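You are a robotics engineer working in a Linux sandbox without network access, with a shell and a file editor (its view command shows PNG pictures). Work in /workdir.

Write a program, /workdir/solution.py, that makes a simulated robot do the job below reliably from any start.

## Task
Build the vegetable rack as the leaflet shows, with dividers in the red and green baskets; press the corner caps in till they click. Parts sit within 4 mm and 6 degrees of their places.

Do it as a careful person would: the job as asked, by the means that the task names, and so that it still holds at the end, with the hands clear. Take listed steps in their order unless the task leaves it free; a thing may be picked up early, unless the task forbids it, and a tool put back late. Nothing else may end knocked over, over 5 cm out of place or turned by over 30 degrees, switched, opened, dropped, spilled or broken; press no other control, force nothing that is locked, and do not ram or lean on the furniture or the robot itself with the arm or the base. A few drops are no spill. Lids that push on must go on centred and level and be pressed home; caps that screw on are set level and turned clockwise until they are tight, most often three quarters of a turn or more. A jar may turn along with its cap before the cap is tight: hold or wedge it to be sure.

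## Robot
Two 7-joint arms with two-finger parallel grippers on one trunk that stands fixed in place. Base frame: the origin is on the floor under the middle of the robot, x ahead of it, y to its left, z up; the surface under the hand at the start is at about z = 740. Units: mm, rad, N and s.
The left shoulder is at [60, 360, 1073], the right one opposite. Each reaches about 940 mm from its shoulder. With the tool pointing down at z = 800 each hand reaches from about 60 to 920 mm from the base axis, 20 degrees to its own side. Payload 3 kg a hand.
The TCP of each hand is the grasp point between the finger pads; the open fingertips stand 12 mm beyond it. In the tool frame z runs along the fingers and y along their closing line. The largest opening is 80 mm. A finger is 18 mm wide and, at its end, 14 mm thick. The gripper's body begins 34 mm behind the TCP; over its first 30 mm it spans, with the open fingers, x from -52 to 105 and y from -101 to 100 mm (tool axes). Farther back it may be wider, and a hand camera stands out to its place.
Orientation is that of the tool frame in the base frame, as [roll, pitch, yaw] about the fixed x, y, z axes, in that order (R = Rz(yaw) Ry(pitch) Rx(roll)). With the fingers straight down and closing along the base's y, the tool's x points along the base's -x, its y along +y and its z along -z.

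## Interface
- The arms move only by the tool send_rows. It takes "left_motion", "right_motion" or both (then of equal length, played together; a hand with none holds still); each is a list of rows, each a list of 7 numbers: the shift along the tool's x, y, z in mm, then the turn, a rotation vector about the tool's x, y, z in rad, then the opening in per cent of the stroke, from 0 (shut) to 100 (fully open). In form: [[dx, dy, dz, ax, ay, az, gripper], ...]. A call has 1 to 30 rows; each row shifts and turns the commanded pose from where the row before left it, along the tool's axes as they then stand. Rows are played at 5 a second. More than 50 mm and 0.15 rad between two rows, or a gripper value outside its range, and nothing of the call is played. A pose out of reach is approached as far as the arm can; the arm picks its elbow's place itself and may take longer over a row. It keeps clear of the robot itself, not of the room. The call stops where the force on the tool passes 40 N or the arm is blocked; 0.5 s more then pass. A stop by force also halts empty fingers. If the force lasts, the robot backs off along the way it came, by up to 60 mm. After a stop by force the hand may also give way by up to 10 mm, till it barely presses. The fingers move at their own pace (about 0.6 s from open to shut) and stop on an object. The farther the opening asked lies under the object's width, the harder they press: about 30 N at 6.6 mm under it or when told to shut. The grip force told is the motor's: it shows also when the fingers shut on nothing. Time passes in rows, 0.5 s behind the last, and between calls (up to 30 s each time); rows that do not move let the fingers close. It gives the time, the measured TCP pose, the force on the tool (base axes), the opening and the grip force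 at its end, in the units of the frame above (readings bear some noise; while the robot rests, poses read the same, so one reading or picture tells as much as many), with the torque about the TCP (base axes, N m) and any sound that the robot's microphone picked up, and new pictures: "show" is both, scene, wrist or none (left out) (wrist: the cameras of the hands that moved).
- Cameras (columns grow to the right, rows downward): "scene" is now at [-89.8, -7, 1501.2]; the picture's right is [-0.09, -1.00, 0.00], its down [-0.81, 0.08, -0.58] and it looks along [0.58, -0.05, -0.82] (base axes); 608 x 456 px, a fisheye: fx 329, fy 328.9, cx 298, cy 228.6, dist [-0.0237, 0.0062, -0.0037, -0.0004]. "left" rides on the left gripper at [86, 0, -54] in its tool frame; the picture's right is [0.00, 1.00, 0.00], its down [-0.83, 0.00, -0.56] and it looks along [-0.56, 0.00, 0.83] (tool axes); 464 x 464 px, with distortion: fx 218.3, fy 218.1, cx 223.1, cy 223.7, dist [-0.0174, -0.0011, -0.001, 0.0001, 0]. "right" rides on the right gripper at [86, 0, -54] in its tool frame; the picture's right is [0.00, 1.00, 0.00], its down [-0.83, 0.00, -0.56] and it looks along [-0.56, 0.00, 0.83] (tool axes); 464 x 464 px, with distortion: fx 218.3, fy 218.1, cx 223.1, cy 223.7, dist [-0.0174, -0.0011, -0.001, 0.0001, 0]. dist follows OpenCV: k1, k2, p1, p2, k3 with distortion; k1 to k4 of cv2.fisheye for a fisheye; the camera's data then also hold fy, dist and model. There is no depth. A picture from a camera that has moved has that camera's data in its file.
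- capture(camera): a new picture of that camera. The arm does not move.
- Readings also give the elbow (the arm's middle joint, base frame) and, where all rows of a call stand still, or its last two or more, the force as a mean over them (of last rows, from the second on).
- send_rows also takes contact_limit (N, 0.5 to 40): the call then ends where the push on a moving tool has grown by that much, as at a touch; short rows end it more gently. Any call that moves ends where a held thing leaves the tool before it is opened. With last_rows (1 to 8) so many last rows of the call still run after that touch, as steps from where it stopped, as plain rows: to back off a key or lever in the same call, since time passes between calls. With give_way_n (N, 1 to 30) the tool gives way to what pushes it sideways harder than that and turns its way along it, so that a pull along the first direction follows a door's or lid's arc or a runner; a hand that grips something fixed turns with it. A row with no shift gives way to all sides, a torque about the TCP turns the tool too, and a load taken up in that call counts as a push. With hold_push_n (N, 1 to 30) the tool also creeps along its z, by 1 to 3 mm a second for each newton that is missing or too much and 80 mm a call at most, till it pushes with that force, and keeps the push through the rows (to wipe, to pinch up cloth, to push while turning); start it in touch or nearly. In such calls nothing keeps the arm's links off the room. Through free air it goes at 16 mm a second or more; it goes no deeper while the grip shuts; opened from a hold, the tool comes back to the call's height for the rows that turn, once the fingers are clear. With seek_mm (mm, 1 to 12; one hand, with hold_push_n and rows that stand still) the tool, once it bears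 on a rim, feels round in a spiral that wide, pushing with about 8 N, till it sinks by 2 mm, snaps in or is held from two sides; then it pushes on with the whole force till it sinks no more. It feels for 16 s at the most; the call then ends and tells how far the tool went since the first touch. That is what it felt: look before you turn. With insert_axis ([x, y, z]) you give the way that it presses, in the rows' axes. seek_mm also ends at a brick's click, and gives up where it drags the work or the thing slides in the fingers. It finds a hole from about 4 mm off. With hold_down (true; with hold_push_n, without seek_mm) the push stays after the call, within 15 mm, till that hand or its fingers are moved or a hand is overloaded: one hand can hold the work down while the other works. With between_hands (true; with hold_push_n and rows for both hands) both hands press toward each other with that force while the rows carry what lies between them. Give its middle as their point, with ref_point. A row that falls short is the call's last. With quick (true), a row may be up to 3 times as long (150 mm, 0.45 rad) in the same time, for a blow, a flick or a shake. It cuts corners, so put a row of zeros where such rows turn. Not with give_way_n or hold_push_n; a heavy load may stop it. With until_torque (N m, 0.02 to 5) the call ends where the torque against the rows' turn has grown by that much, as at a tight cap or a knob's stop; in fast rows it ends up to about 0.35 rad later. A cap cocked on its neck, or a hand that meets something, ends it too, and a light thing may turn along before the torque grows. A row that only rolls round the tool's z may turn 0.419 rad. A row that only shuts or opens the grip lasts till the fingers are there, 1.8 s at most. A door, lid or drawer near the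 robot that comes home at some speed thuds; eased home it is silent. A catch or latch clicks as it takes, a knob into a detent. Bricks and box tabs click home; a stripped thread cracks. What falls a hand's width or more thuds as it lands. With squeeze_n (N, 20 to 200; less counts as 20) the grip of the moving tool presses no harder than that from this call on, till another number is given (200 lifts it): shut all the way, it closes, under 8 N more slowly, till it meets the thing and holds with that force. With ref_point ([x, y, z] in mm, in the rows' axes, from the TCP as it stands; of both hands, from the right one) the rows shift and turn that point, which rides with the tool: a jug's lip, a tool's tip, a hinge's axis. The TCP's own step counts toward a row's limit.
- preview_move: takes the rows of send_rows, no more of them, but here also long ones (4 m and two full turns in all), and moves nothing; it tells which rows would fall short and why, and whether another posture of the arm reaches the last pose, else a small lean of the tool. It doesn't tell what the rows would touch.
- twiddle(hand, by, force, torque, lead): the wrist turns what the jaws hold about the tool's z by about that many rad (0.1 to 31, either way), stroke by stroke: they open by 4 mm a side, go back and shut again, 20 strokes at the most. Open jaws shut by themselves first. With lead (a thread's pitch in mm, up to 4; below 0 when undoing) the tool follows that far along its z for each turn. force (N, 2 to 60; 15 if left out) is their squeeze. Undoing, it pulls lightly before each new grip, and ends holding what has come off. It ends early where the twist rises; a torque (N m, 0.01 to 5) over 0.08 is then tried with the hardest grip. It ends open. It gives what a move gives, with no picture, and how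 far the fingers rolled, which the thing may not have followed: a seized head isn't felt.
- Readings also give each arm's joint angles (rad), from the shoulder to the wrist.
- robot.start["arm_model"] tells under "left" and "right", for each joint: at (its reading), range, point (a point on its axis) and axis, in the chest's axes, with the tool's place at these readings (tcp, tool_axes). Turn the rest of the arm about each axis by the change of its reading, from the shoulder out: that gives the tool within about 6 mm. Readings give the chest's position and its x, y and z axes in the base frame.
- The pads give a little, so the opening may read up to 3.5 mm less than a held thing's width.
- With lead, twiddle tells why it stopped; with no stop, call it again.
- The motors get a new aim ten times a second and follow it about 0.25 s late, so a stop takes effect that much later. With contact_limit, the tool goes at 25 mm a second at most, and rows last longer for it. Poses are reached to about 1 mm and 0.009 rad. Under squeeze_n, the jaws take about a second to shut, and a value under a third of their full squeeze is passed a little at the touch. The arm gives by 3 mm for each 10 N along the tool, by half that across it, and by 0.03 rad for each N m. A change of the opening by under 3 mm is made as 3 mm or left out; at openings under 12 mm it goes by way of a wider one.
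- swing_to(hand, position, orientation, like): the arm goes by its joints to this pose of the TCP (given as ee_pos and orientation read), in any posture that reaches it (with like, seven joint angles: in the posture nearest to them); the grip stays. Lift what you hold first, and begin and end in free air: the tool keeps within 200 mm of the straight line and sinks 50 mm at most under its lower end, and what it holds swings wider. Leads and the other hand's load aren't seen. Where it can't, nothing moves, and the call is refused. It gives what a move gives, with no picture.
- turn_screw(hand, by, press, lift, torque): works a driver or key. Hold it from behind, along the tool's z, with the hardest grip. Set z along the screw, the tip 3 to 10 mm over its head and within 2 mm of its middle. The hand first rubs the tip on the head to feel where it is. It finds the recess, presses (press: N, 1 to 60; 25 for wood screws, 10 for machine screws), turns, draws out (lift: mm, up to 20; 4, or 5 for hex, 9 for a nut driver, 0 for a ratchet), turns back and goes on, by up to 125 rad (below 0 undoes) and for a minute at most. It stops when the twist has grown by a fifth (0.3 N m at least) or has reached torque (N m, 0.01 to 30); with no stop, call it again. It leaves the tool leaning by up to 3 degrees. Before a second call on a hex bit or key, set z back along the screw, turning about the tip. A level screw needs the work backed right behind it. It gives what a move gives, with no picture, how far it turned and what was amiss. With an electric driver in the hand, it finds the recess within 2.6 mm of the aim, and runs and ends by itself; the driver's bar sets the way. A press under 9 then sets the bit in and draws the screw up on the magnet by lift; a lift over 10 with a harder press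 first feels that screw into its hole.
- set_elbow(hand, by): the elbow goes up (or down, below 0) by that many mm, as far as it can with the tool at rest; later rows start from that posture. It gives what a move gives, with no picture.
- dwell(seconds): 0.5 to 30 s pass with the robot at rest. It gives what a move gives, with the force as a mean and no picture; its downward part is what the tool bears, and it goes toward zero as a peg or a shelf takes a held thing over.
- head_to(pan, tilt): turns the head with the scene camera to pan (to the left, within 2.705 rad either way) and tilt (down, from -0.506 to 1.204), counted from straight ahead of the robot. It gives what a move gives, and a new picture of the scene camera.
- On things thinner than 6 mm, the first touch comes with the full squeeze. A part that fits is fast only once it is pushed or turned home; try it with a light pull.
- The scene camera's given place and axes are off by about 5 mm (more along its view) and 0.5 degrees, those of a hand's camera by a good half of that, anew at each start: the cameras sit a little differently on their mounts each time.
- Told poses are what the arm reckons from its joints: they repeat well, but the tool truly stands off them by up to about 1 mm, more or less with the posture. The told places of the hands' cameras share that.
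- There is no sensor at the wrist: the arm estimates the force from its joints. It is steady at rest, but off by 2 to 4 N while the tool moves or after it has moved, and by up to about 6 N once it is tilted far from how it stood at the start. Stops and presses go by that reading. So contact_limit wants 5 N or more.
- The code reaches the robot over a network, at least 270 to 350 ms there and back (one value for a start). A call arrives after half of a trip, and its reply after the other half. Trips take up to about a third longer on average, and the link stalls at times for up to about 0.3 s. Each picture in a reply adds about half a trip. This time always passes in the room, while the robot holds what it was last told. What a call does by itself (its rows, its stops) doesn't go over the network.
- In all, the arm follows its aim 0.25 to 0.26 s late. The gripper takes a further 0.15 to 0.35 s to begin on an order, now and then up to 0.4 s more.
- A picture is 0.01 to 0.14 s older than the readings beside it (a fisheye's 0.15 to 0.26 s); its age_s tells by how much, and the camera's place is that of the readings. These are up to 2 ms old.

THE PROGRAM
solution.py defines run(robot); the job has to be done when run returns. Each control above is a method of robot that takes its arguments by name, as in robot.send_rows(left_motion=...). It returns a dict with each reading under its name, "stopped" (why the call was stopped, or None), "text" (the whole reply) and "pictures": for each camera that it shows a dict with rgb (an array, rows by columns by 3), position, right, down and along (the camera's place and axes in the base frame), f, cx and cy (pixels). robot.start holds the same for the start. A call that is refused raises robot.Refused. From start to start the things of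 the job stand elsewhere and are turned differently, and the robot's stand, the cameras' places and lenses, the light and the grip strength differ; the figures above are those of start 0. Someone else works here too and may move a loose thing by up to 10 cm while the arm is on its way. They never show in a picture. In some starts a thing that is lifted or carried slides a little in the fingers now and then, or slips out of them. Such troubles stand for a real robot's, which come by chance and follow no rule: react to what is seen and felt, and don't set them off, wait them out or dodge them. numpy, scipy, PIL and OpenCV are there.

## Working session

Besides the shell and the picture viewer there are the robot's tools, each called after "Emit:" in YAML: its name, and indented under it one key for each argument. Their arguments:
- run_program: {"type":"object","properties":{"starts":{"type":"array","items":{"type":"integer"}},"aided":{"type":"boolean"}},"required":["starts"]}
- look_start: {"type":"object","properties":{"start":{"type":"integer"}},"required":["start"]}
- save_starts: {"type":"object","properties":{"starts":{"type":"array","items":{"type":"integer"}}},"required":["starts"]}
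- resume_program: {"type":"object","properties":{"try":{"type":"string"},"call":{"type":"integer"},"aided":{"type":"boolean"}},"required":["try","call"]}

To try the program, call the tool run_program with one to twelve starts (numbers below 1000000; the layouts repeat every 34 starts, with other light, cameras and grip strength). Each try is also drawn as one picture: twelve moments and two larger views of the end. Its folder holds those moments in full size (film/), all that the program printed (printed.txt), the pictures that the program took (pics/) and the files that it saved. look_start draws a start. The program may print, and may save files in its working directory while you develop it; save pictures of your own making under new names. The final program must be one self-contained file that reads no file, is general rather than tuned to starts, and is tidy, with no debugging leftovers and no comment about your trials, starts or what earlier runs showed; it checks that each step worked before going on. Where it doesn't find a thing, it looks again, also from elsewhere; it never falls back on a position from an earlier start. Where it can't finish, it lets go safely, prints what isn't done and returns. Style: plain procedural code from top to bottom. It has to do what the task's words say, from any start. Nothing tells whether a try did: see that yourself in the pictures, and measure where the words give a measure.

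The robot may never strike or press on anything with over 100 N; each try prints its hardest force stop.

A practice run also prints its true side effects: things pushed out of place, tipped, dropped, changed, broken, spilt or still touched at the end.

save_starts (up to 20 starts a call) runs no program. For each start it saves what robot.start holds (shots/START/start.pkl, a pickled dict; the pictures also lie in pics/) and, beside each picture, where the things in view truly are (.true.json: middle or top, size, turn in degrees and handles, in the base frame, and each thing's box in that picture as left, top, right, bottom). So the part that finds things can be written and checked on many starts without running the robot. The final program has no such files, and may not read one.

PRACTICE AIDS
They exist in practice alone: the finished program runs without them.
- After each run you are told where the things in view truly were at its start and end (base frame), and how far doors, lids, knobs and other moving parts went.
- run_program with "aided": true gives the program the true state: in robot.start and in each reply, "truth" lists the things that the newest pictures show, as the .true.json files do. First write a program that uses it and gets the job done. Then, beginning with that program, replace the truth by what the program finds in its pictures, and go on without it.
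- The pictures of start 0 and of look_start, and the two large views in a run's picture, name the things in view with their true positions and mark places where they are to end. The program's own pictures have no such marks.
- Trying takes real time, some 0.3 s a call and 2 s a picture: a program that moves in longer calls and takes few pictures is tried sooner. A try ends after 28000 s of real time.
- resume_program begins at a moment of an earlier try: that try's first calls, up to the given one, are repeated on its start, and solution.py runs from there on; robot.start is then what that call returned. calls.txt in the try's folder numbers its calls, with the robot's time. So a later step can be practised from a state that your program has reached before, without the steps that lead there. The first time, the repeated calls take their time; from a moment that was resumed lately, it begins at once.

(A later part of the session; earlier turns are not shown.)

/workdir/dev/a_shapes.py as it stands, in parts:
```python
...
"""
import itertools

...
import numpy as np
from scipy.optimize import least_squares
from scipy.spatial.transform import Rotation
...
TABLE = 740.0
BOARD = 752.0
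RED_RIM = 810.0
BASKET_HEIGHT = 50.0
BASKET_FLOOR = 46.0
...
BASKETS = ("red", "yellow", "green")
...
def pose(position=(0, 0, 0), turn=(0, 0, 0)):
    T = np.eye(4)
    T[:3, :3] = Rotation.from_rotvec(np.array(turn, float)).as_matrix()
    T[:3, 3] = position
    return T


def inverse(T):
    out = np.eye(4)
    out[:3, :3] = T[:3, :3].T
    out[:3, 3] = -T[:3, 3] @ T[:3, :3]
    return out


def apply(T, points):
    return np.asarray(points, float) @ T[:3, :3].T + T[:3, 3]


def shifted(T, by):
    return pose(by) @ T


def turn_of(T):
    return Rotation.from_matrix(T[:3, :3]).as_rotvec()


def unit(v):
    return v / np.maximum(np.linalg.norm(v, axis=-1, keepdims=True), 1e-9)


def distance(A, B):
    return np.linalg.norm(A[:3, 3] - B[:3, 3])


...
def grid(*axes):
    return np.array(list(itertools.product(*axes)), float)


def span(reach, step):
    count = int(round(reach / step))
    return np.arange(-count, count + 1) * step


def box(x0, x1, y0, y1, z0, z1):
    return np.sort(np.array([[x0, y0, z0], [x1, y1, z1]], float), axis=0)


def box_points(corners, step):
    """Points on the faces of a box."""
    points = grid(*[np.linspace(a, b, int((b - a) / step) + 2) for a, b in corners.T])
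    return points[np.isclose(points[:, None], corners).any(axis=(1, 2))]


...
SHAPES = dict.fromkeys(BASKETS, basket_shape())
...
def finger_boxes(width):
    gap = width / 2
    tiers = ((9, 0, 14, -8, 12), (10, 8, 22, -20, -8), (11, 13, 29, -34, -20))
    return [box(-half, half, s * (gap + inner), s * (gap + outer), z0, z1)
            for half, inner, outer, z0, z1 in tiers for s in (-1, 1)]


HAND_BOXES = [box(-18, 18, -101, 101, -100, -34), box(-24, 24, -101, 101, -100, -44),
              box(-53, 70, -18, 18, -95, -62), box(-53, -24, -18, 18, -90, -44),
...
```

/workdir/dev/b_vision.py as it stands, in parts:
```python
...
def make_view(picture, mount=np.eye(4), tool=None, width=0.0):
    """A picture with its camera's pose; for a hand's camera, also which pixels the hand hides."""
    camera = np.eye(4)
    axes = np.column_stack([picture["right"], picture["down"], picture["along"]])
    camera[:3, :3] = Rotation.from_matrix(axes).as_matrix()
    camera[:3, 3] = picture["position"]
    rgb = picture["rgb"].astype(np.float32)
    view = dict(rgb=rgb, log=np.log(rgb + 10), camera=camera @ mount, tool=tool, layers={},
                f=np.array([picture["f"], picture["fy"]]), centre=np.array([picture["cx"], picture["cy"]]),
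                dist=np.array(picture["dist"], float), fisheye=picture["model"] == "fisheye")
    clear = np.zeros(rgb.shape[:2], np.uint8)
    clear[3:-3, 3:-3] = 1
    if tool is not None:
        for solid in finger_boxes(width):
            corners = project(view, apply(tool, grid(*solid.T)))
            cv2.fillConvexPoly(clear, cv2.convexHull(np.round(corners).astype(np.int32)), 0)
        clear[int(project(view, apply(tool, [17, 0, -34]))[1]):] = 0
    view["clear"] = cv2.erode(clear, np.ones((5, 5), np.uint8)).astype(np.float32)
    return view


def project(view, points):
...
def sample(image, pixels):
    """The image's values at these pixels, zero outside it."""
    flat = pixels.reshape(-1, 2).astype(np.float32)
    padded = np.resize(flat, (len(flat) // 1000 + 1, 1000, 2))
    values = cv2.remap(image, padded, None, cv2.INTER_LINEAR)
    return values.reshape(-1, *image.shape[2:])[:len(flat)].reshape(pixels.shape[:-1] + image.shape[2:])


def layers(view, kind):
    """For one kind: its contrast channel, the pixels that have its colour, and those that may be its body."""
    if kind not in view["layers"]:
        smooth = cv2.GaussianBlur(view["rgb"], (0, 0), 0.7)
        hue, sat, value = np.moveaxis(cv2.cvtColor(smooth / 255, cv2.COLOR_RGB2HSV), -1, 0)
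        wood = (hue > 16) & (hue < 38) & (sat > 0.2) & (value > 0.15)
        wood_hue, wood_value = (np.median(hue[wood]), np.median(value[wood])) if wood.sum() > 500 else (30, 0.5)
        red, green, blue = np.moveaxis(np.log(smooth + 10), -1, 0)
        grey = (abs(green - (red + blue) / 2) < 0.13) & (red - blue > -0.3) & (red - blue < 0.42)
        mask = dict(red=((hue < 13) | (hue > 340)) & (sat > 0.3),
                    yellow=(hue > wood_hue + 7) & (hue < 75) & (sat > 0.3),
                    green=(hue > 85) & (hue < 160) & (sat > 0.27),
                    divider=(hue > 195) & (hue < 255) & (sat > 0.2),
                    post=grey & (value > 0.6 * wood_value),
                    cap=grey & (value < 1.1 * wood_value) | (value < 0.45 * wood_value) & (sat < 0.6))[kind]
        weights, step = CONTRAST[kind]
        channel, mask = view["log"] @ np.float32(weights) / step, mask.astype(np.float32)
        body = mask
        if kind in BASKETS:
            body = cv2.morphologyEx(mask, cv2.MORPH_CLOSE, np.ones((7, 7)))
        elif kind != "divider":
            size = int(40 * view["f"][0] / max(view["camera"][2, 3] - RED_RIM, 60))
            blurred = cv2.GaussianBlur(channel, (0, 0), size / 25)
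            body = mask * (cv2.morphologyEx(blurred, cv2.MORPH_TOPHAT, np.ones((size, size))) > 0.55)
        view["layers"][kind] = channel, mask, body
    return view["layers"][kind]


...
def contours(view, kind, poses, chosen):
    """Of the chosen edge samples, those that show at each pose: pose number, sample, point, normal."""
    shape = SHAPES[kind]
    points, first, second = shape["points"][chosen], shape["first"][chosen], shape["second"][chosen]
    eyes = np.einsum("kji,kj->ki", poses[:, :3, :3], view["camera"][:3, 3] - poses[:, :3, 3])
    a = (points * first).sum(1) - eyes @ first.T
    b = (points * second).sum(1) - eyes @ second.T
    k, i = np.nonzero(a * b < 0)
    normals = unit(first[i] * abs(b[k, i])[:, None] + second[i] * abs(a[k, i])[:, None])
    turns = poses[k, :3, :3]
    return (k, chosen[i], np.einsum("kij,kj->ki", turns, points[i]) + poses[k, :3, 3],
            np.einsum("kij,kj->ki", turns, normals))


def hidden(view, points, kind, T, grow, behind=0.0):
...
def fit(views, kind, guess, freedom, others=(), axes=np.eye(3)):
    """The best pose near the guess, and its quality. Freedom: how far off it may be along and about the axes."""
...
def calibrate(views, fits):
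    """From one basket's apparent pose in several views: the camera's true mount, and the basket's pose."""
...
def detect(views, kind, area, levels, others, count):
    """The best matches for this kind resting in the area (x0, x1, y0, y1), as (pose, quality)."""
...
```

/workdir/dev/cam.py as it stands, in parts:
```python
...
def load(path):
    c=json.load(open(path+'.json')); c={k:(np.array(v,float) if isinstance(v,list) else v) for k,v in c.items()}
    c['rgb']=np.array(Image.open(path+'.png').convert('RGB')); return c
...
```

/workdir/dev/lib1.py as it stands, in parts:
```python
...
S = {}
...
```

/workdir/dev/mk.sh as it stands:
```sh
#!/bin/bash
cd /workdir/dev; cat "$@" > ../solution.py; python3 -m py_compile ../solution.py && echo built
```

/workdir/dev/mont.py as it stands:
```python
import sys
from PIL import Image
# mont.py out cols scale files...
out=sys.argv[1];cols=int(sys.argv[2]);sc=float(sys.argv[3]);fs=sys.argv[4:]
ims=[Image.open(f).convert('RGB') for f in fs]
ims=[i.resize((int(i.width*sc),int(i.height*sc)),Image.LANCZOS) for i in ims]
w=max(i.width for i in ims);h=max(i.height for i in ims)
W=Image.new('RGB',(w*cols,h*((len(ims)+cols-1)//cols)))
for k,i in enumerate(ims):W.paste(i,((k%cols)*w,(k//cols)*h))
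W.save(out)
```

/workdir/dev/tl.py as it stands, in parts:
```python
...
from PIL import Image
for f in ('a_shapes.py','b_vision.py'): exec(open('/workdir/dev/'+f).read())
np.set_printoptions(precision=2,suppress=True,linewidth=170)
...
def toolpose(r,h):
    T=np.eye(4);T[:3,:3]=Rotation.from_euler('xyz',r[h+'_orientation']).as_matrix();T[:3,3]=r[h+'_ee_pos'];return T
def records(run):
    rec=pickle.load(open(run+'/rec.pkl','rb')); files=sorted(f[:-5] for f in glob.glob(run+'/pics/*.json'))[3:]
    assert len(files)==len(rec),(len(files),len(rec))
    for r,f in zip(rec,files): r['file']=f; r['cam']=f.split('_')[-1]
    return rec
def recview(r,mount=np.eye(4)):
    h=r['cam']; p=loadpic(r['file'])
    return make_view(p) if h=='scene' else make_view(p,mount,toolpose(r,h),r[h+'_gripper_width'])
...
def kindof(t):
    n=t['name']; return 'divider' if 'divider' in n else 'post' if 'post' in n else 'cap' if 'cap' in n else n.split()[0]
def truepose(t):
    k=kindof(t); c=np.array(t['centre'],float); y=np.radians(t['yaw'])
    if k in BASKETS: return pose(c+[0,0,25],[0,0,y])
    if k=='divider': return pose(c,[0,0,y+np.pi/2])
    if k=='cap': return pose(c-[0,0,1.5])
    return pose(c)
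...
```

View /workdir/v/a.png

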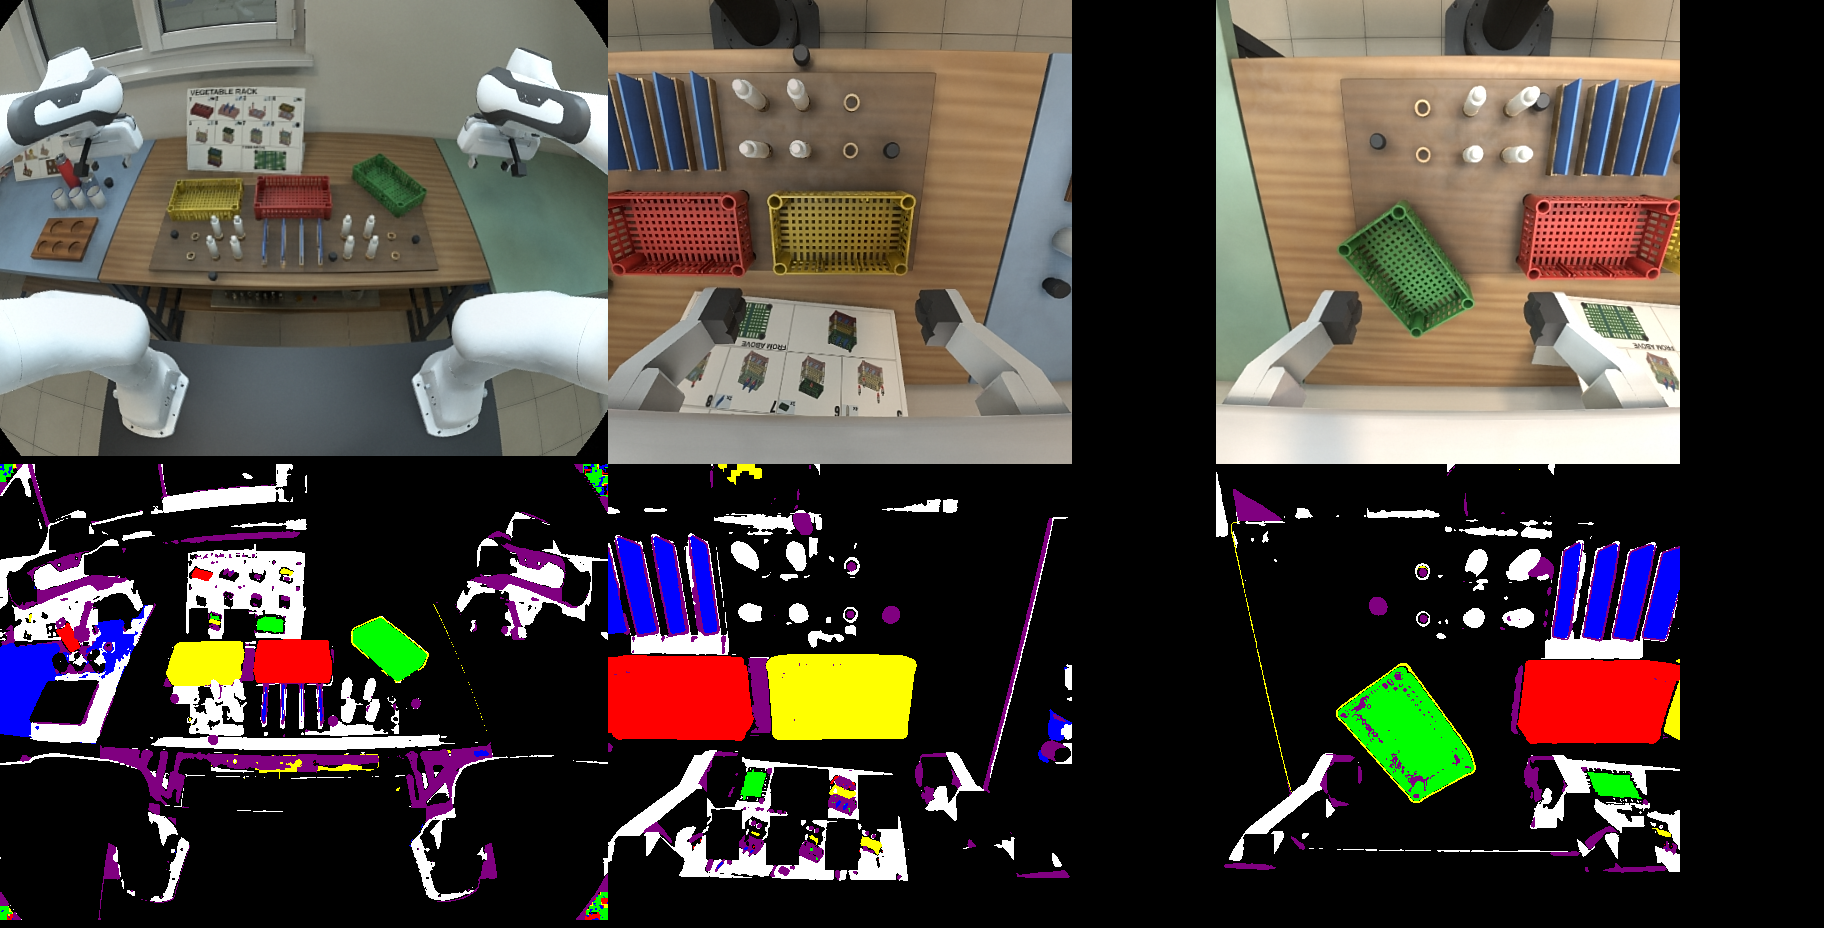

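```bash
cd /workdir/dev; python3 - <<'E'
s=open('b_vision.py').read()
s=s.replace('''    normals = unit(first[i] * abs(b[k, i])[:, None] + second[i] * abs(a[k, i])[:, None])
    turns = poses[k, :3, :3]
    return (k, chosen[i], np.einsum("kij,kj->ki", turns, points[i]) + poses[k, :3, 3],
            np.einsum("kij,kj->ki", turns, normals))
''','''    normals = unit(first[i] * abs(b[k, i])[:, None] + second[i] * abs(a[k, i])[:, None])
    turns, origins = poses[k, :3, :3], poses[k, :3, 3]
    points, normals = np.einsum("kij,kj->ki", turns, points[i]) + origins, np.einsum("kij,kj->ki", turns, normals)
    bare = (kind not in HOLDERS) | (origins[:, 2] < HOLDER_TOP) | (points[:, 2] > HOLDER_TOP)
    return k[bare], chosen[i[bare]], points[bare], normals[bare]
''')
open('b_vision.py','w').write(s)
s=open('a_shapes.py').read()
s=s.replace('''RED_RIM = 810.0
''','''HOLDER_TOP = 772.0
RING_TOP = 770.0
RED_RIM = 810.0
RACK_TOP = 1047.0
''')
s=s.replace('''HAND_BOXES = [''','''HOLDERS = dict(post=box(-11, 11, -11, 11, -48, -31), divider=box(-67, 67, -6, 6, -28, -8))
HAND_BOXES = [''')
open('a_shapes.py','w').write(s)
E
cat > c_arms.py <<'E'

# ---------------------------------------------------------------- the arms' geometry

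SIDES = dict(left=1, right=-1)
DOWN = pose(turn=np.pi * Y)
HAND_CLOUD = np.vstack([box_points(solid, 14.0) for solid in HAND_BOXES])


def shoulder(hand):
    return np.array([60.0, SIDES[hand] * 360.0, 1073.0])


def hanging(position, yaw=0.0, lean=0.0):
    """A pose with the fingers pointing down, or leaning towards the camera's side."""
    return pose(position, yaw * Z) @ pose(turn=lean * Y) @ DOWN


def finger_cloud(width):
    return np.vstack([box_points(solid, 4.0) for solid in finger_boxes(width)])


def wrist_centres(hand, poses):
    axis = poses[:, :3, 2]
    flange = poses[:, :3, 3] - 207 * axis
    back = shoulder(hand) - flange
    return flange + 88 * unit(back - (back * axis).sum(1, keepdims=True) * axis)


def stretch(hand, poses):
    return np.linalg.norm(wrist_centres(hand, poses) - shoulder(hand), axis=1)


def forearm_points(hand, poses):
    """Points along the forearm's axis, with the elbow up."""
    wrists, length = wrist_centres(hand, poses), stretch(hand, poses)[:, None]
    back = (shoulder(hand) - wrists) / length
    cosine = np.clip((length ** 2 + 393 ** 2 - 327 ** 2) / (2 * 393 * length), -1, 1)
    along = cosine * back + np.sqrt(1 - cosine ** 2) * unit(Z - back * back[:, 2:])
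    return wrists[:, None] + along[:, None] * np.arange(0, 300, 60)[:, None]


def about_shoulder(hand, poses):
    """Poses as radius, bearing, height, the last joint's roll and the tool's lean (two numbers)."""
    x, y, _ = (poses[:, :3, 3] - shoulder(hand)).T
    bearing = np.arctan2(y, x)
    turns = Rotation.from_rotvec(-bearing[:, None] * Z) * Rotation.from_matrix(poses[:, :3, :3])
    axis = turns.apply(Z)
    lean = unit(np.cross(-Z, axis)) * np.arccos(np.clip(-axis[:, 2:], -1, 1))
    ahead = (Rotation.from_rotvec(-lean) * turns).apply(-X)
    roll = (SIDES[hand] * np.arctan2(ahead[:, 1], ahead[:, 0]) + 3.93) % (2 * np.pi) - 3.93
    return np.column_stack([np.hypot(x, y), bearing, poses[:, 2, 3], roll, lean[:, :2]])


def arc(hand, start, goal):
    """Poses from start to goal round the shoulder, rolling the way that the last joint can."""
    a, b = about_shoulder(hand, np.array([start, goal]))
    count = int(np.linalg.norm((b - a) * [1, max(a[0], b[0]), 1, 280, 280, 280]) / 38) + 2
    return np.array([pose(shoulder(hand) * [1, 1, 0], bearing * Z) @ pose([radius, 0, z], [*lean, 0])
                     @ hanging([0, 0, 0], SIDES[hand] * roll)
                     for radius, bearing, z, roll, *lean in np.linspace(a, b, count)])


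def within_reach(hand, T, pivot):
    """T, leaned about the pivot just enough to be easy for the arm."""
    axis = unit(np.cross(Z, T[:3, 3] - shoulder(hand)))
    poses = np.array([pose(pivot, lean * axis) @ shifted(T, -np.array(pivot))
                      for lean in sorted(span(0.7, 0.05), key=abs)])
    return poses[np.maximum(abs(stretch(hand, poses) - 475), 205).argmin()]


# ---------------------------------------------------------------- keeping clear

MAP_CORNER, MAP_SIZE, MAP_CELL = np.array([0, -800]), (600, 800), 2.0


def map_cells(points):
    cells = np.round((points[..., :2] - MAP_CORNER) / MAP_CELL).astype(int)
    return tuple(np.moveaxis(np.clip(cells, 0, np.array(MAP_SIZE) - 1), -1, 0))


def add_to_map(heights, points):
    np.maximum.at(heights, map_cells(points), points[:, 2])


def relief(cell, skip=None):
    """A map of how high the things on the table stand."""
    heights = cell["fixtures"].copy()
    for part in cell["parts"]:
        if part is not skip:
            add_to_map(heights, apply(part["pose"], SHAPES[part["kind"]]["cloud"]))
    return heights


def backdrop(view, centre):
    """A map of the pale things that rise behind the board: the leaflet and the wall."""
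    points = np.column_stack([grid(*map(range, MAP_SIZE)) * MAP_CELL + MAP_CORNER, np.full(np.prod(MAP_SIZE), TABLE)])
    paleness = sample(layers(view, "post")[0], project(view, points))
    usual = np.median(paleness[np.linalg.norm(points[:, :2] - centre[:2], axis=1) < 300])
    pale = ((paleness > usual + 1.6) & (points[:, 0] > centre[0] + 80)).reshape(MAP_SIZE).astype(np.uint8)
    pale = cv2.morphologyEx(pale, cv2.MORPH_OPEN, np.ones((5, 5)))
    pale = cv2.morphologyEx(pale, cv2.MORPH_CLOSE, np.ones((35, 35)))
    return np.float32(pale * np.minimum(TABLE + 30 + 4 * MAP_CELL * np.cumsum(pale, axis=0), 1020))


def rise_needed(heights, points, margin):
    """How far each set of points has to rise to keep this margin from the map."""
    size = 2 * int(margin / MAP_CELL + 1) + 1
    grown = cv2.dilate(heights, cv2.getStructuringElement(cv2.MORPH_ELLIPSE, (size, size)))
    return (grown[map_cells(points)] + margin - points[..., 2]).max(1)


def carried(poses, cloud):
    return cloud @ poses[:, :3, :3].transpose(0, 2, 1) + poses[:, None, :3, 3]


def route(cell, hand, start, goal, load=None, held=None):
    """Poses from start to goal that keep the arm, and a load at its pose in the hand, above everything."""
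    poses = arc(hand, start, goal)
    heights = np.maximum(relief(cell, load), HOLDER_TOP)
    cloud = [HAND_CLOUD, finger_cloud(50)] + ([apply(held, SHAPES[load["kind"]]["cloud"])] if load else [])
    needed = poses[:, 2, 3] + np.maximum(rise_needed(heights, carried(poses, np.vstack(cloud)), 22),
                                         rise_needed(heights, forearm_points(hand, poses), 85))
    ridge = np.minimum(np.maximum.accumulate(needed), np.maximum.accumulate(needed[::-1])[::-1])
    poses[:, 2, 3] = np.maximum(poses[:, 2, 3], maximum_filter1d(ridge, 3))
    return [start, *poses, goal]


# ---------------------------------------------------------------- moving and looking

class Hitch(Exception):
    """A step went wrong in a way that calls for a fresh look and another try."""


def tool_pose(cell, hand):
    T = pose(cell["reading"][hand + "_ee_pos"])
    T[:3, :3] = Rotation.from_euler("xyz", cell["reading"][hand + "_orientation"]).as_matrix()
    return T


def jaw_width(cell, hand):
    return cell["reading"][hand + "_gripper_width"]


def rows_through(poses, opening, step=45.0, turn=0.145):
    rows = []
    for change in (inverse(A) @ B for A, B in zip(poses, poses[1:])):
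        shift, spin = change[:3, 3], turn_of(change)
        count = int(np.ceil(max(np.linalg.norm(shift) / step, np.linalg.norm(spin) / turn) - 1e-3))
        rows += [[*Rotation.from_rotvec(-spin * k / count).apply(shift / count), *spin / count, opening / 0.8]
                 for k in range(count)]
    return np.array(rows).tolist()


def play(cell, hand, rows, **options):
    """Play the rows. Returns whether they ended at a touch; anything else that stops them is a hitch."""
    for first in range(0, len(rows), 30):
        reading = cell["robot"].send_rows(**{hand + "_motion": rows[first:first + 30]}, show="none", **options)
        cell["reading"] = reading
        cell["clicks"] += len(re.findall("heard.*(snap|click)", reading["text"]))
        if reading["stopped"] and "contact" in reading["stopped"]:
            return True
        if reading["stopped"] or "out of reach" in reading["text"]:
            raise Hitch(f"the {hand} arm stopped: {reading['stopped'] or 'out of reach'}")
    return False


def follow(cell, hand, poses, step=45.0, **options):
    return play(cell, hand, rows_through([tool_pose(cell, hand), *poses], cell["opening"][hand], step), **options)


def lift(cell, hand, by, step=45.0, **options):
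    return follow(cell, hand, [shifted(tool_pose(cell, hand), by * Z)], step, **options)


def set_jaws(cell, hand, opening):
    if opening != cell["opening"][hand]:
        cell["opening"][hand] = opening
        play(cell, hand, [[0, 0, 0, 0, 0, 0, opening / 0.8]])


def travel(cell, hand, goal, load=None, held=None):
    follow(cell, hand, route(cell, hand, tool_pose(cell, hand), goal, load, held))


def park(cell, hand):
    spot = hanging([400, SIDES[hand] * 490, 1120], SIDES[hand] * 0.3)
    if distance(spot, tool_pose(cell, hand)) > 20:
        travel(cell, hand, spot)


def make_room(cell, hand):
    """Get the other arm out of this one's way."""
    park(cell, "left" if hand == "right" else "right")


def look(cell, camera):
    picture = cell["robot"].capture(camera=camera)["pictures"][camera]
    if camera == "scene":
        return make_view(picture)
    return make_view(picture, cell["mounts"][camera], tool_pose(cell, camera), jaw_width(cell, camera))


def look_from(cell, hand, T, target):
    """Go to the pose, or as near as is easy while still facing the target, and take a picture."""
    make_room(cell, hand)
    cell["opening"][hand] = 80
    travel(cell, hand, within_reach(hand, T, target))
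    return look(cell, hand)

E
cat > d_survey.py <<'E'

# ---------------------------------------------------------------- the survey

def survey(cell):
    """Find the kit's parts, and on the way find how each hand's camera really sits."""
    for hand in SIDES:
        park(cell, hand)
    cell["reading"] = cell["robot"].head_to(pan=0.0, tilt=0.9)
    scene = make_view(cell["reading"]["pictures"]["scene"])
    for kind in BASKETS:
        T, quality = detect([scene], kind, (300, 950, -600, 600), [BOARD], (), 1)[0]
        cell["parts"].append(dict(kind=kind, pose=T))
    red = cell["parts"][0]
    cell["fixtures"] = backdrop(scene, red["pose"][:3, 3])
    add_to_map(cell["fixtures"], box_points(box(250, 480, -450, 450, 0, 0), 10.0) + [0, 0, 0])
    views = []
    for hand, side in SIDES.items():
        centre = red["pose"][:3, 3]
        near = [look_from(cell, hand, hanging(centre + offset, yaw), centre) for offset, yaw in
                (([-70, 50 * side, 210], 0), ([0, 0, 80], 0), ([0, 15 * side, 95], -side * np.pi / 2))]
        fits = []
        for view in near:
            T, quality = fit([view], "red", red["pose"], [15, 15, 6, 0.015, 0.015, 0.04])
            red["pose"] = T
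            fits.append(T)
            print(hand, round(quality, 2), T[:3, 3].round(1))
        cell["mounts"][hand], red["pose"] = calibrate(near, fits)
        views += [dict(view, camera=view["camera"] @ cell["mounts"][hand]) for view in near]
        for offset, lean in (([-190, 170 * side, 210], 0.3), ([-90, 320 * side, 220], 0.1)):
            views.append(look_from(cell, hand, hanging(centre + offset, 0, lean), centre + offset - 270 * Z))
    return views


def run(robot):
    cell = dict(robot=robot, reading=robot.start, parts=[], clicks=0,
                fixtures=np.zeros(MAP_SIZE, np.float32), opening=dict.fromkeys(SIDES, 80),
                mounts=dict.fromkeys(SIDES, np.eye(4)))
    cell["fixtures"][:] = 1020
    views = survey(cell)
    import pickle
    pickle.dump(dict(mounts=cell["mounts"], parts=cell["parts"], fixtures=cell["fixtures"].astype(np.int16)), open("survey.pkl", "wb"))
E
cat > z_debug.py <<'E'


# ======== development only ========
import pickle as _pickle, time as _time
_LOG = open('log.txt', 'w'); _REC = []
def log(*a): print(*a, file=_LOG, flush=True)
np.set_printoptions(precision=2, suppress=True, linewidth=200)
class _Spy:
    def __init__(s, robot): s.r = robot; s.start = robot.start; s.Refused = robot.Refused; s.n = 0; s.last = robot.start
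    def __getattr__(s, name):
        def call(**k):
            r = getattr(s.r, name)(**k); s.n += 1
            h = 'left' if 'left_motion' in k else 'right' if 'right_motion' in k else k.get('hand')
            extra = [l[:160] for l in r['text'].split('\n') if not l.startswith(('left_', 'right_', 'time', 'chest', 'head', 'truth', 'left joints', 'right joints', 'pictures'))]
            if 'left_ee_pos' in r: s.last = r
            if name == 'send_rows':
                log(s.n, h[0], len(k[h + '_motion']), k.get('contact_limit', ''), 't', r['time'], r[h + '_ee_pos'], r[h + '_orientation'], 'F', r[h + '_ft_force'], 'w', r[h + '_gripper_width'], 'q', np.array(r[h + '_joint angles']), *extra)
            else: log(s.n, name, k.get('camera', ''), *extra[:2])
            for c in r.get('pictures', {}):
                _REC.append(dict(tag='', n=s.n, cam=c, truth=r.get('truth'), **{a: b for a, b in s.last.items() if a.startswith(('left_', 'right_'))}))
                _pickle.dump(_REC, open('rec.pkl', 'wb'))
            return r
        return call
_run = run
def run(robot):
    t = _time.time()
    try: _run(_Spy(robot))
    finally: log('cpu', _time.process_time(), 'real', _time.time() - t)
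E
sed -i 's/^import itertools$/import itertools\nimport re/; s/^from scipy.optimize import least_squares/from scipy.ndimage import maximum_filter1d\nfrom scipy.optimize import least_squares/' a_shapes.py
./mk.sh a_shapes.py b_vision.py c_arms.py d_survey.py z_debug.py; grep -h "contact\|heard" ../runs/008_start1/log.txt | grep -v "  go" | head -5
```

```text
built
186 l t 377.2 p [ 675.9  122.3 1043.8] rot [ 0.001 -0.002 -0.005] F [1.1, -1.1, 0.4] w 23.6 45.2 heard: snap stopped in row 8 (left hand): the force on the tool changed by as much as was asked
203 l t 407.6 p [ 560.4  122.8 1044.4] rot [ 0.002 -0.005 -0.006] F [-0.3, 0.4, 18.2] w 23.5 44.9 heard: snap
```

Emit:
run_program:
  starts: [3,20]
  aided: true

```text
start 3: the program ran to its end; ended at 69 s after 24 calls; force stops 0; side effects: none; picture: runs/009_start3/film.png
truly, at the start (base frame, mm): yellow rack basket middle [855.0, 355.0, 777.0], turned -85.0 degrees; green rack basket middle [874.0, -264.0, 777.0], turned 136.0 degrees; rack post middle [685.0, 170.0, 800.0], turned -90.0 degrees; rack post middle [685.0, 235.0, 800.0], turned -90.0 degrees; rack post middle [615.0, 170.0, 800.0], turned -90.0 degrees; rack post middle [615.0, 235.0, 800.0], turned -90.0 degrees; rack post middle [685.0, -130.0, 800.0], turned -90.0 degrees; rack post middle [685.0, -195.0, 800.0], turned -90.0 degrees; rack post middle [615.0, -130.0, 800.0], turned -90.0 degrees; rack post middle [615.0, -195.0, 800.0], turned -90.0 degrees; basket divider middle [650.0, 95.0, 780.0], turned -90.0 degrees; basket divider middle [650.0, 45.0, 780.0], turned -90.0 degrees; basket divider middle [650.0, -5.0, 780.0], turned -90.0 degrees; basket divider middle [650.0, -55.0, 780.0], turned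 -90.0 degrees; corner cap middle [739.0, 398.0, 765.0], turned 149.0 degrees; corner cap middle [640.0, 375.0, 765.0], turned 36.0 degrees
truly, at the end (base frame, mm): yellow rack basket middle [855.0, 355.0, 777.0], turned -85.0 degrees; green rack basket middle [874.0, -264.0, 777.0], turned 136.0 degrees; rack post middle [685.0, 170.0, 800.0], turned -90.0 degrees; rack post middle [685.0, 235.0, 800.0], turned -90.0 degrees; rack post middle [615.0, 170.0, 800.0], turned -90.0 degrees; rack post middle [615.0, 235.0, 800.0], turned -90.0 degrees; rack post middle [685.0, -130.0, 800.0], turned -90.0 degrees; rack post middle [685.0, -195.0, 800.0], turned -90.0 degrees; rack post middle [615.0, -130.0, 800.0], turned -90.0 degrees; rack post middle [615.0, -195.0, 800.0], turned -90.0 degrees; basket divider middle [650.0, 95.0, 780.0], turned -90.0 degrees; basket divider middle [650.0, 45.0, 780.0], turned -90.0 degrees; basket divider middle [650.0, -5.0, 780.0], turned -90.0 degrees; basket divider middle [650.0, -55.0, 780.0], turned -90.0 degrees; corner cap middle [739.0, 398.0, 765.0], turned 149.0 degrees; corner cap middle [640.0, 375.0, 765.0], turned 36.0 degrees
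left 0.87 [820.6  22.4 807.6]
left 0.89 [821.5  22.9 807.7]
left 0.95 [822.1  19.2 808.4]
right 0.9 [816.1  20.  812.7]
right 0.92 [815.4  20.3 812.6]
right 0.94 [817.6  17.  813.2]

start 20: the program ran to its end; ended at 67 s after 24 calls; force stops 0; side effects: none; picture: runs/009_start20/film.png
truly, at the start (base frame, mm): yellow rack basket middle [554.0, 350.0, 777.0], turned 98.0 degrees; green rack basket middle [611.0, -319.0, 777.0], turned 48.0 degrees; rack post middle [435.0, 170.0, 800.0], turned -90.0 degrees; rack post middle [435.0, 235.0, 800.0], turned -90.0 degrees; rack post middle [365.0, 170.0, 800.0], turned -90.0 degrees; rack post middle [365.0, 235.0, 800.0], turned -90.0 degrees; rack post middle [435.0, -130.0, 800.0], turned -90.0 degrees; rack post middle [435.0, -195.0, 800.0], turned -90.0 degrees; rack post middle [365.0, -130.0, 800.0], turned -90.0 degrees; rack post middle [365.0, -195.0, 800.0], turned -90.0 degrees; basket divider middle [400.0, 95.0, 780.0], turned -90.0 degrees; basket divider middle [400.0, 45.0, 780.0], turned -90.0 degrees; basket divider middle [400.0, -5.0, 780.0], turned -90.0 degrees; basket divider middle [400.0, -55.0, 780.0], turned -90.0 degrees; corner cap middle [334.0, 285.0, 765.0], turned 159.0 degrees; corner cap middle [305.0, 338.0, 751.0], turned -54.0 degrees
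truly, at the end (base frame, mm): yellow rack basket middle [554.0, 350.0, 777.0], turned 98.0 degrees; green rack basket middle [611.0, -319.0, 777.0], turned 48.0 degrees; rack post middle [435.0, 170.0, 800.0], turned -90.0 degrees; rack post middle [435.0, 235.0, 800.0], turned -90.0 degrees; rack post middle [365.0, 170.0, 800.0], turned -90.0 degrees; rack post middle [365.0, 235.0, 800.0], turned -90.0 degrees; rack post middle [435.0, -130.0, 800.0], turned -90.0 degrees; rack post middle [435.0, -195.0, 800.0], turned -90.0 degrees; rack post middle [365.0, -130.0, 800.0], turned -90.0 degrees; rack post middle [365.0, -195.0, 800.0], turned -90.0 degrees; basket divider middle [400.0, 95.0, 780.0], turned -90.0 degrees; basket divider middle [400.0, 45.0, 780.0], turned -90.0 degrees; basket divider middle [400.0, -5.0, 780.0], turned -90.0 degrees; basket divider middle [400.0, -55.0, 780.0], turned -90.0 degrees; corner cap middle [334.0, 285.0, 765.0], turned 159.0 degrees; corner cap middle [305.0, 338.0, 751.0], turned -54.0 degrees
left 0.86 [569.3  18.6 813.1]
left 0.92 [569.4  18.8 813.5]
left 0.94 [570.   20.7 813.3]
right 0.91 [569.7  20.  809.2]
right 0.94 [570.   20.3 809.5]
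right 0.94 [569.7  19.4 809.1]
```

```bash
cd /workdir/runs/009_start20; cut -c1-190 log.txt | head -30; cd pics; python3 ../../../dev/mont.py /workdir/v/a.png 6 0.75 $(ls *.png | tail -n +4) ../../009_start3/pics/$(ls ../../009_start3/pics | grep scene.png | tail -1)
```

```text
1 l 10  t 2.8 [400.0, 489.2, 1119.5] [-3.135, 0.004, -2.843] F [0.4, 0.8, -0.5] w 80.0 q [-0.16 -0.62 -0.17  2.53 -0.1   1.23  0.03]
2 r 12  t 6.2 [398.9, -489.9, 1119.0] [3.14, 0.004, 2.846] F [0.2, 1.0, -0.6] w 80.0 q [-0.18 -0.62 -0.16  2.53 -0.1   1.23  0.02]
3 head_to 
4 l 15  t 14.9 [514.8, 74.3, 1019.3] [3.138, -0.002, -3.136] F [0.2, 1.4, 0.1] w 80.0 q [ 0.25  0.03  0.32  2.18 -0.01  0.94  0.58]
5 capture left taken
6 l 5  t 17.4 [583.2, 23.8, 890.3] [-3.138, 0.002, 3.136] F [0.4, 0.6, 0.7] w 80.0 q [ 0.31  0.47  0.27  1.94 -0.17  0.76  0.68]
7 capture left taken
8 l 12  t 21.2 [583.2, 38.9, 905.3] [3.138, 0.003, 1.571] F [1.5, -1.1, -0.9] w 80.0 q [ 0.04  0.46  0.54  1.97 -0.33  0.79 -0.81]
9 capture left taken
10 l 14  t 34.4 [393.3, 193.3, 1020.4] [3.136, -0.299, -3.13] F [1.8, 0.2, 0.3] w 80.0 q [-0.08 -0.34  0.47  2.49  0.26  1.26  0.24]
11 capture left taken
12 l 7  t 37.2 [495.5, 344.2, 1029.6] [-3.138, -0.105, 3.134] F [1.1, -1.3, 0.3] w 80.0 q [-0.25 -0.24  0.27  2.42  0.08  1.06 -0.03]
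13 capture left taken
14 l 6  t 39.8 [398.9, 489.4, 1120.0] [3.141, 0.005, -2.845] F [1.2, -0.6, 0.0] w 80.0 q [-0.45 -0.62  0.07  2.53  0.04  1.22 -0.11]
15 r 17  t 44.2 [502.4, -31.7, 1021.3] [3.14, -0.002, 3.14] F [-0.2, 0.4, -0.2] w 80.0 q [ 0.27  0.07  0.38  2.12 -0.03  0.95  0.66]
16 capture right taken
17 r 5  t 46.6 [570.4, 19.8, 889.6] [3.142, -0.002, 3.14] F [-0.4, 0.9, 0.9] w 80.0 q [ 0.35  0.51  0.31  1.87 -0.21  0.79  0.78]
18 capture right taken
19 r 12  t 50.5 [571.1, 3.7, 905.7] [-3.141, 0.0, -1.569] F [0.7, 0.5, -1.1] w 80.0 q [ 0.08  0.52  0.58  1.9  -0.38  0.83 -0.71]
20 capture right taken
21 r 14  t 64.0 [380.4, -150.1, 1019.0] [3.14, -0.298, 3.14] F [-0.3, -0.2, -0.4] w 80.0 q [-0.09 -0.34  0.58  2.47  0.33  1.25  0.29]
22 capture right taken
23 r 7  t 66.9 [481.1, -300.7, 1030.1] [3.141, -0.105, -3.141] F [0.3, 0.3, -0.1] w 80.0 q [-0.26 -0.28  0.38  2.45  0.13  1.07  0.03]
24 capture right taken
cpu 23.888768203 real 47.39153981208801
```

View /workdir/v/a.png

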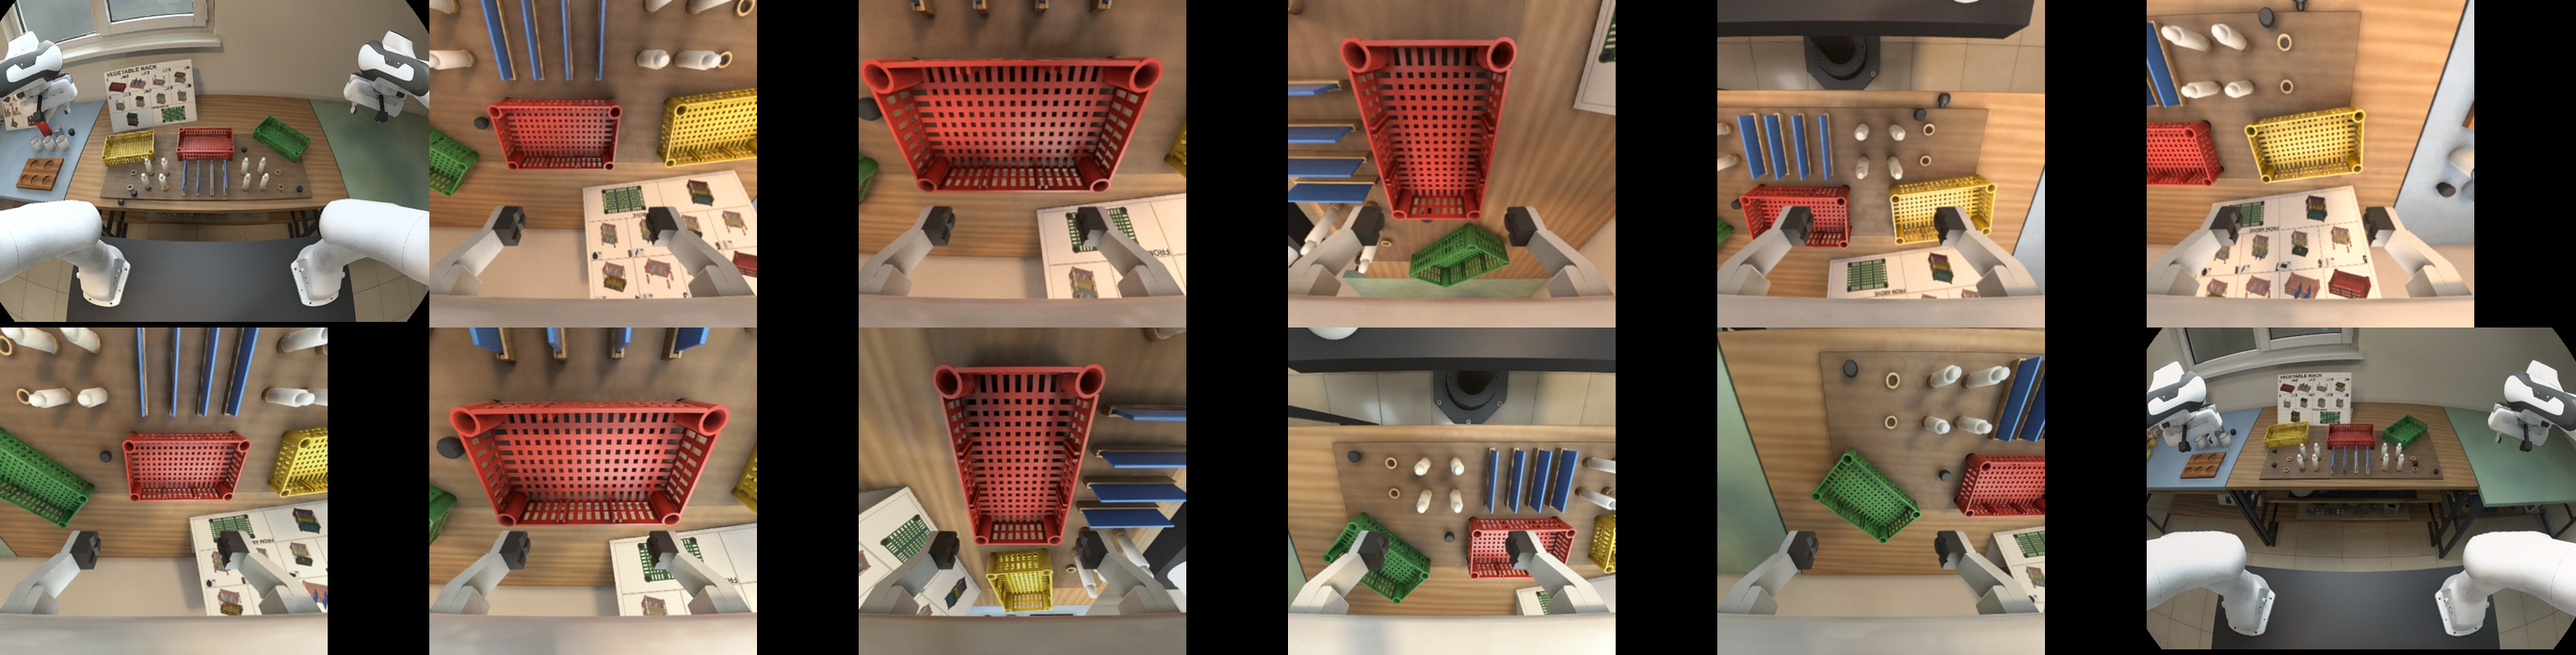

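```bash
cd /workdir/dev; cat > t13.py <<'E'
from tl import *
rows=[]
for run in sorted(glob.glob('../runs/00[89]_*')):
    R=records(run)
    for h in('left','right'):
        P=[];B=[];F=[]
        for r in R:
            if r['cam']!=h or r['tag'] not in('over','','cal'): continue
            v=recview(r); L=np.log(cv2.GaussianBlur(v['rgb'],(0,0),1)+10); C=np.dstack([L[...,0]-L[...,2],L[...,1]-(L[...,0]+L[...,2])/2]).astype(np.float32)
            B.append(np.median(C[425:455,100:360],(0,1)))
            tool=toolpose(r,h); F.append(sample(C,project(v,apply(tool,[[10,58,-20],[10,-58,-20]]))).mean(0))
            for t in r['truth'] or []:
                if kindof(t)=='post':
                    px=project(v,np.array([t['centre']])+[0,0,15])
                    if sample(v['clear'],px)[0]>.99: P.append(sample(C,px)[0])
        if P: print(run[-10:],h,'post',np.median(P,0),'body',np.mean(B,0),np.std(B,0)[0].round(2),'finger',np.mean(F,0),np.std(F,0)[0].round(2))
E
python3 t13.py
```

```text
008_start1 left post [0.09 0.02] body [0.1  0.01] 0.07 finger [0.08 0.02] 0.03
008_start1 right post [0.05 0.02] body [0.08 0.01] 0.02 finger [0.03 0.01] 0.02
08_start10 left post [0.12 0.03] body [0.15 0.02] 0.01 finger [0.11 0.02] 0.03
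08_start10 right post [0.08 0.02] body [0.14 0.02] 0.05 finger [0.11 0.02] 0.03
08_start11 left post [0.09 0.03] body [0.17 0.01] 0.06 finger [0.26 0.02] 0.04
08_start11 right post [0.12 0.01] body [ 0.2 -0. ] 0.02 finger [0.17 0.01] 0.01
08_start14 left post [0.02 0.01] body [0.05 0.02] 0.05 finger [0.02 0.02] 0.04
08_start14 right post [0.09 0.01] body [0.12 0.  ] 0.01 finger [0.1  0.01] 0.04
008_start2 left post [0.25 0.02] body [0.24 0.01] 0.07 finger [0.19 0.02] 0.07
008_start2 right post [0.14 0.03] body [0.08 0.01] 0.08 finger [0.08 0.01] 0.07
008_start6 left post [ 0.03 -0.  ] body [ 0.06 -0.02] 0.05 finger [-0.   -0.01] 0.04
008_start6 right post [0.07 0.03] body [0.1  0.02] 0.05 finger [0.07 0.02] 0.05
09_start20 left post [0.21 0.01] body [ 0.25 -0.01] 0.04 finger [ 0.21 -0.  ] 0.02
09_start20 right post [0.12 0.04] body [0.14 0.02] 0.02 finger [0.1  0.03] 0.02
009_start3 left post [0.   0.03] body [0.01 0.02] 0.05 finger [-0.01  0.03] 0.04
009_start3 right post [0.07 0.02] body [0.12 0.01] 0.04 finger [0.04 0.02] 0.04
```

```bash
cd /workdir/dev; python3 - <<'E'
s=open('b_vision.py').read()
s=s.replace('''    rgb = picture["rgb"].astype(np.float32)
''','''    rgb = picture["rgb"].astype(np.float32)
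    if tool is not None:
        hand_grey = np.median(rgb[-35:-8, 100:-100], axis=(0, 1)) + 10
        rgb *= np.clip(hand_grey.mean() / hand_grey, 0.87, 1.15)
''')
s=s.replace("(red - blue > -0.3) & (red - blue < 0.42)","(abs(red - blue) < 0.28)")
s=s.replace("wood = (hue > 16) & (hue < 38) & (sat > 0.2)","wood = (hue > 16) & (hue < 42) & (sat > 0.2)")
open('b_vision.py','w').write(s)
E
cat >> tl.py <<'E'
def alltruth(R,n=11):
    T={}
    for r in R[:n]:
        for t in r['truth'] or []: T[(t['name'],tuple(t['centre']))]=t
    return list(T.values())
E
cat > t10.py <<'E'
from tl import *
import sys
def report(s,k,found,t):
    TT=[x for x in TR if kindof(x)==k]
    out=[]
    for T,q in found:
        x=min(TT,key=lambda x:distance(T,truepose(x)),default=None); d=distance(T,truepose(x)) if x else 999
        out.append(f'{q:.2f}:{d:.1f}'+(f"[{np.degrees(np.arccos(T[2,2])):.0f}/{x['tilt']}]" if T[2,2]<.99 or x['tilt'] else '') if d<15 else f'{q:.2f}@({T[0,3]:.0f},{T[1,3]:.0f},{T[2,3]:.0f},{T[2,2]:.1f})')
    print(s,k,len(TT),f'{time.time()-t:.1f}s',*out)
for run in sys.argv[1:]:
    R=records(run); S=pickle.load(open(run+'/survey.pkl','rb')); TR=alltruth(R); s=run.split('_')[-1]
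    V=[recview(r,S['mounts'][r['cam']]) for r in R[1:11]]
    others=[]; rx,ry=S['parts'][0]['pose'][:2,3]
    for p in S['parts'][:3]:
        x,y=p['pose'][:2,3];t=time.time()
        f=detect(V,p['kind'],(x-20,x+20,y-20,y+20),[BOARD],(),1); report(s,p['kind'],f,t); others.append(dict(kind=p['kind'],pose=f[0][0]))
    for k,n in (('divider',4),('post',8),('cap',4)):
        t=time.time(); f=detect(V,k,(200,rx+130,ry-500,ry+500),[BOARD,TABLE] if k=='cap' else [BOARD],others,n+1); report(s,k,f,t)
        others+=[dict(kind=k,pose=T) for T,q in f[:n]]
E
timeout 400 python3 -u t10.py ../runs/009_start3 > o1.txt & timeout 400 python3 -u t10.py ../runs/009_start20; wait; cat o1.txt
```

```text
start20 red 0 3.6s 0.86@(570,20,810,1.0)
start20 yellow 1 5.6s 0.76:0.5
start20 green 1 3.0s 0.77:1.4
start20 divider 4 12.6s 0.97:0.9 0.96:0.9 0.96:1.0 0.94:0.9 0.48@(425,44,780,1.0)
start20 post 8 8.1s 0.88:0.8 0.87:1.0 0.87:0.9 0.86:0.9 0.85:1.0 0.85:1.0 0.84:0.4 0.83:0.7 0.42@(698,402,763,0.0)
start20 cap 2 73.5s 0.83@(549,-142,764,1.0) 0.83@(350,-344,764,1.0) 0.78:0.7 0.77:3.3[62/62] 0.68@(278,-400,765,0.0)
start3 red 0 3.7s 0.87@(819,20,810,1.0)
start3 yellow 1 3.0s 0.83:1.3
start3 green 1 3.1s 0.72:1.0
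start3 divider 4 13.8s 0.95:1.2 0.94:1.3 0.93:1.1 0.93:1.3 0.46@(674,45,780,1.0)
start3 post 8 7.3s 0.86:1.1 0.85:1.0 0.85:1.5 0.84:1.0 0.83:1.3 0.83:1.4 0.82:1.1 0.77:1.2 0.28@(527,-267,800,1.0)
start3 cap 4 45.0s 0.84:1.6 0.82:1.1 0.80:1.0 0.78:1.4 0.68@(527,-393,764,-0.0)
```

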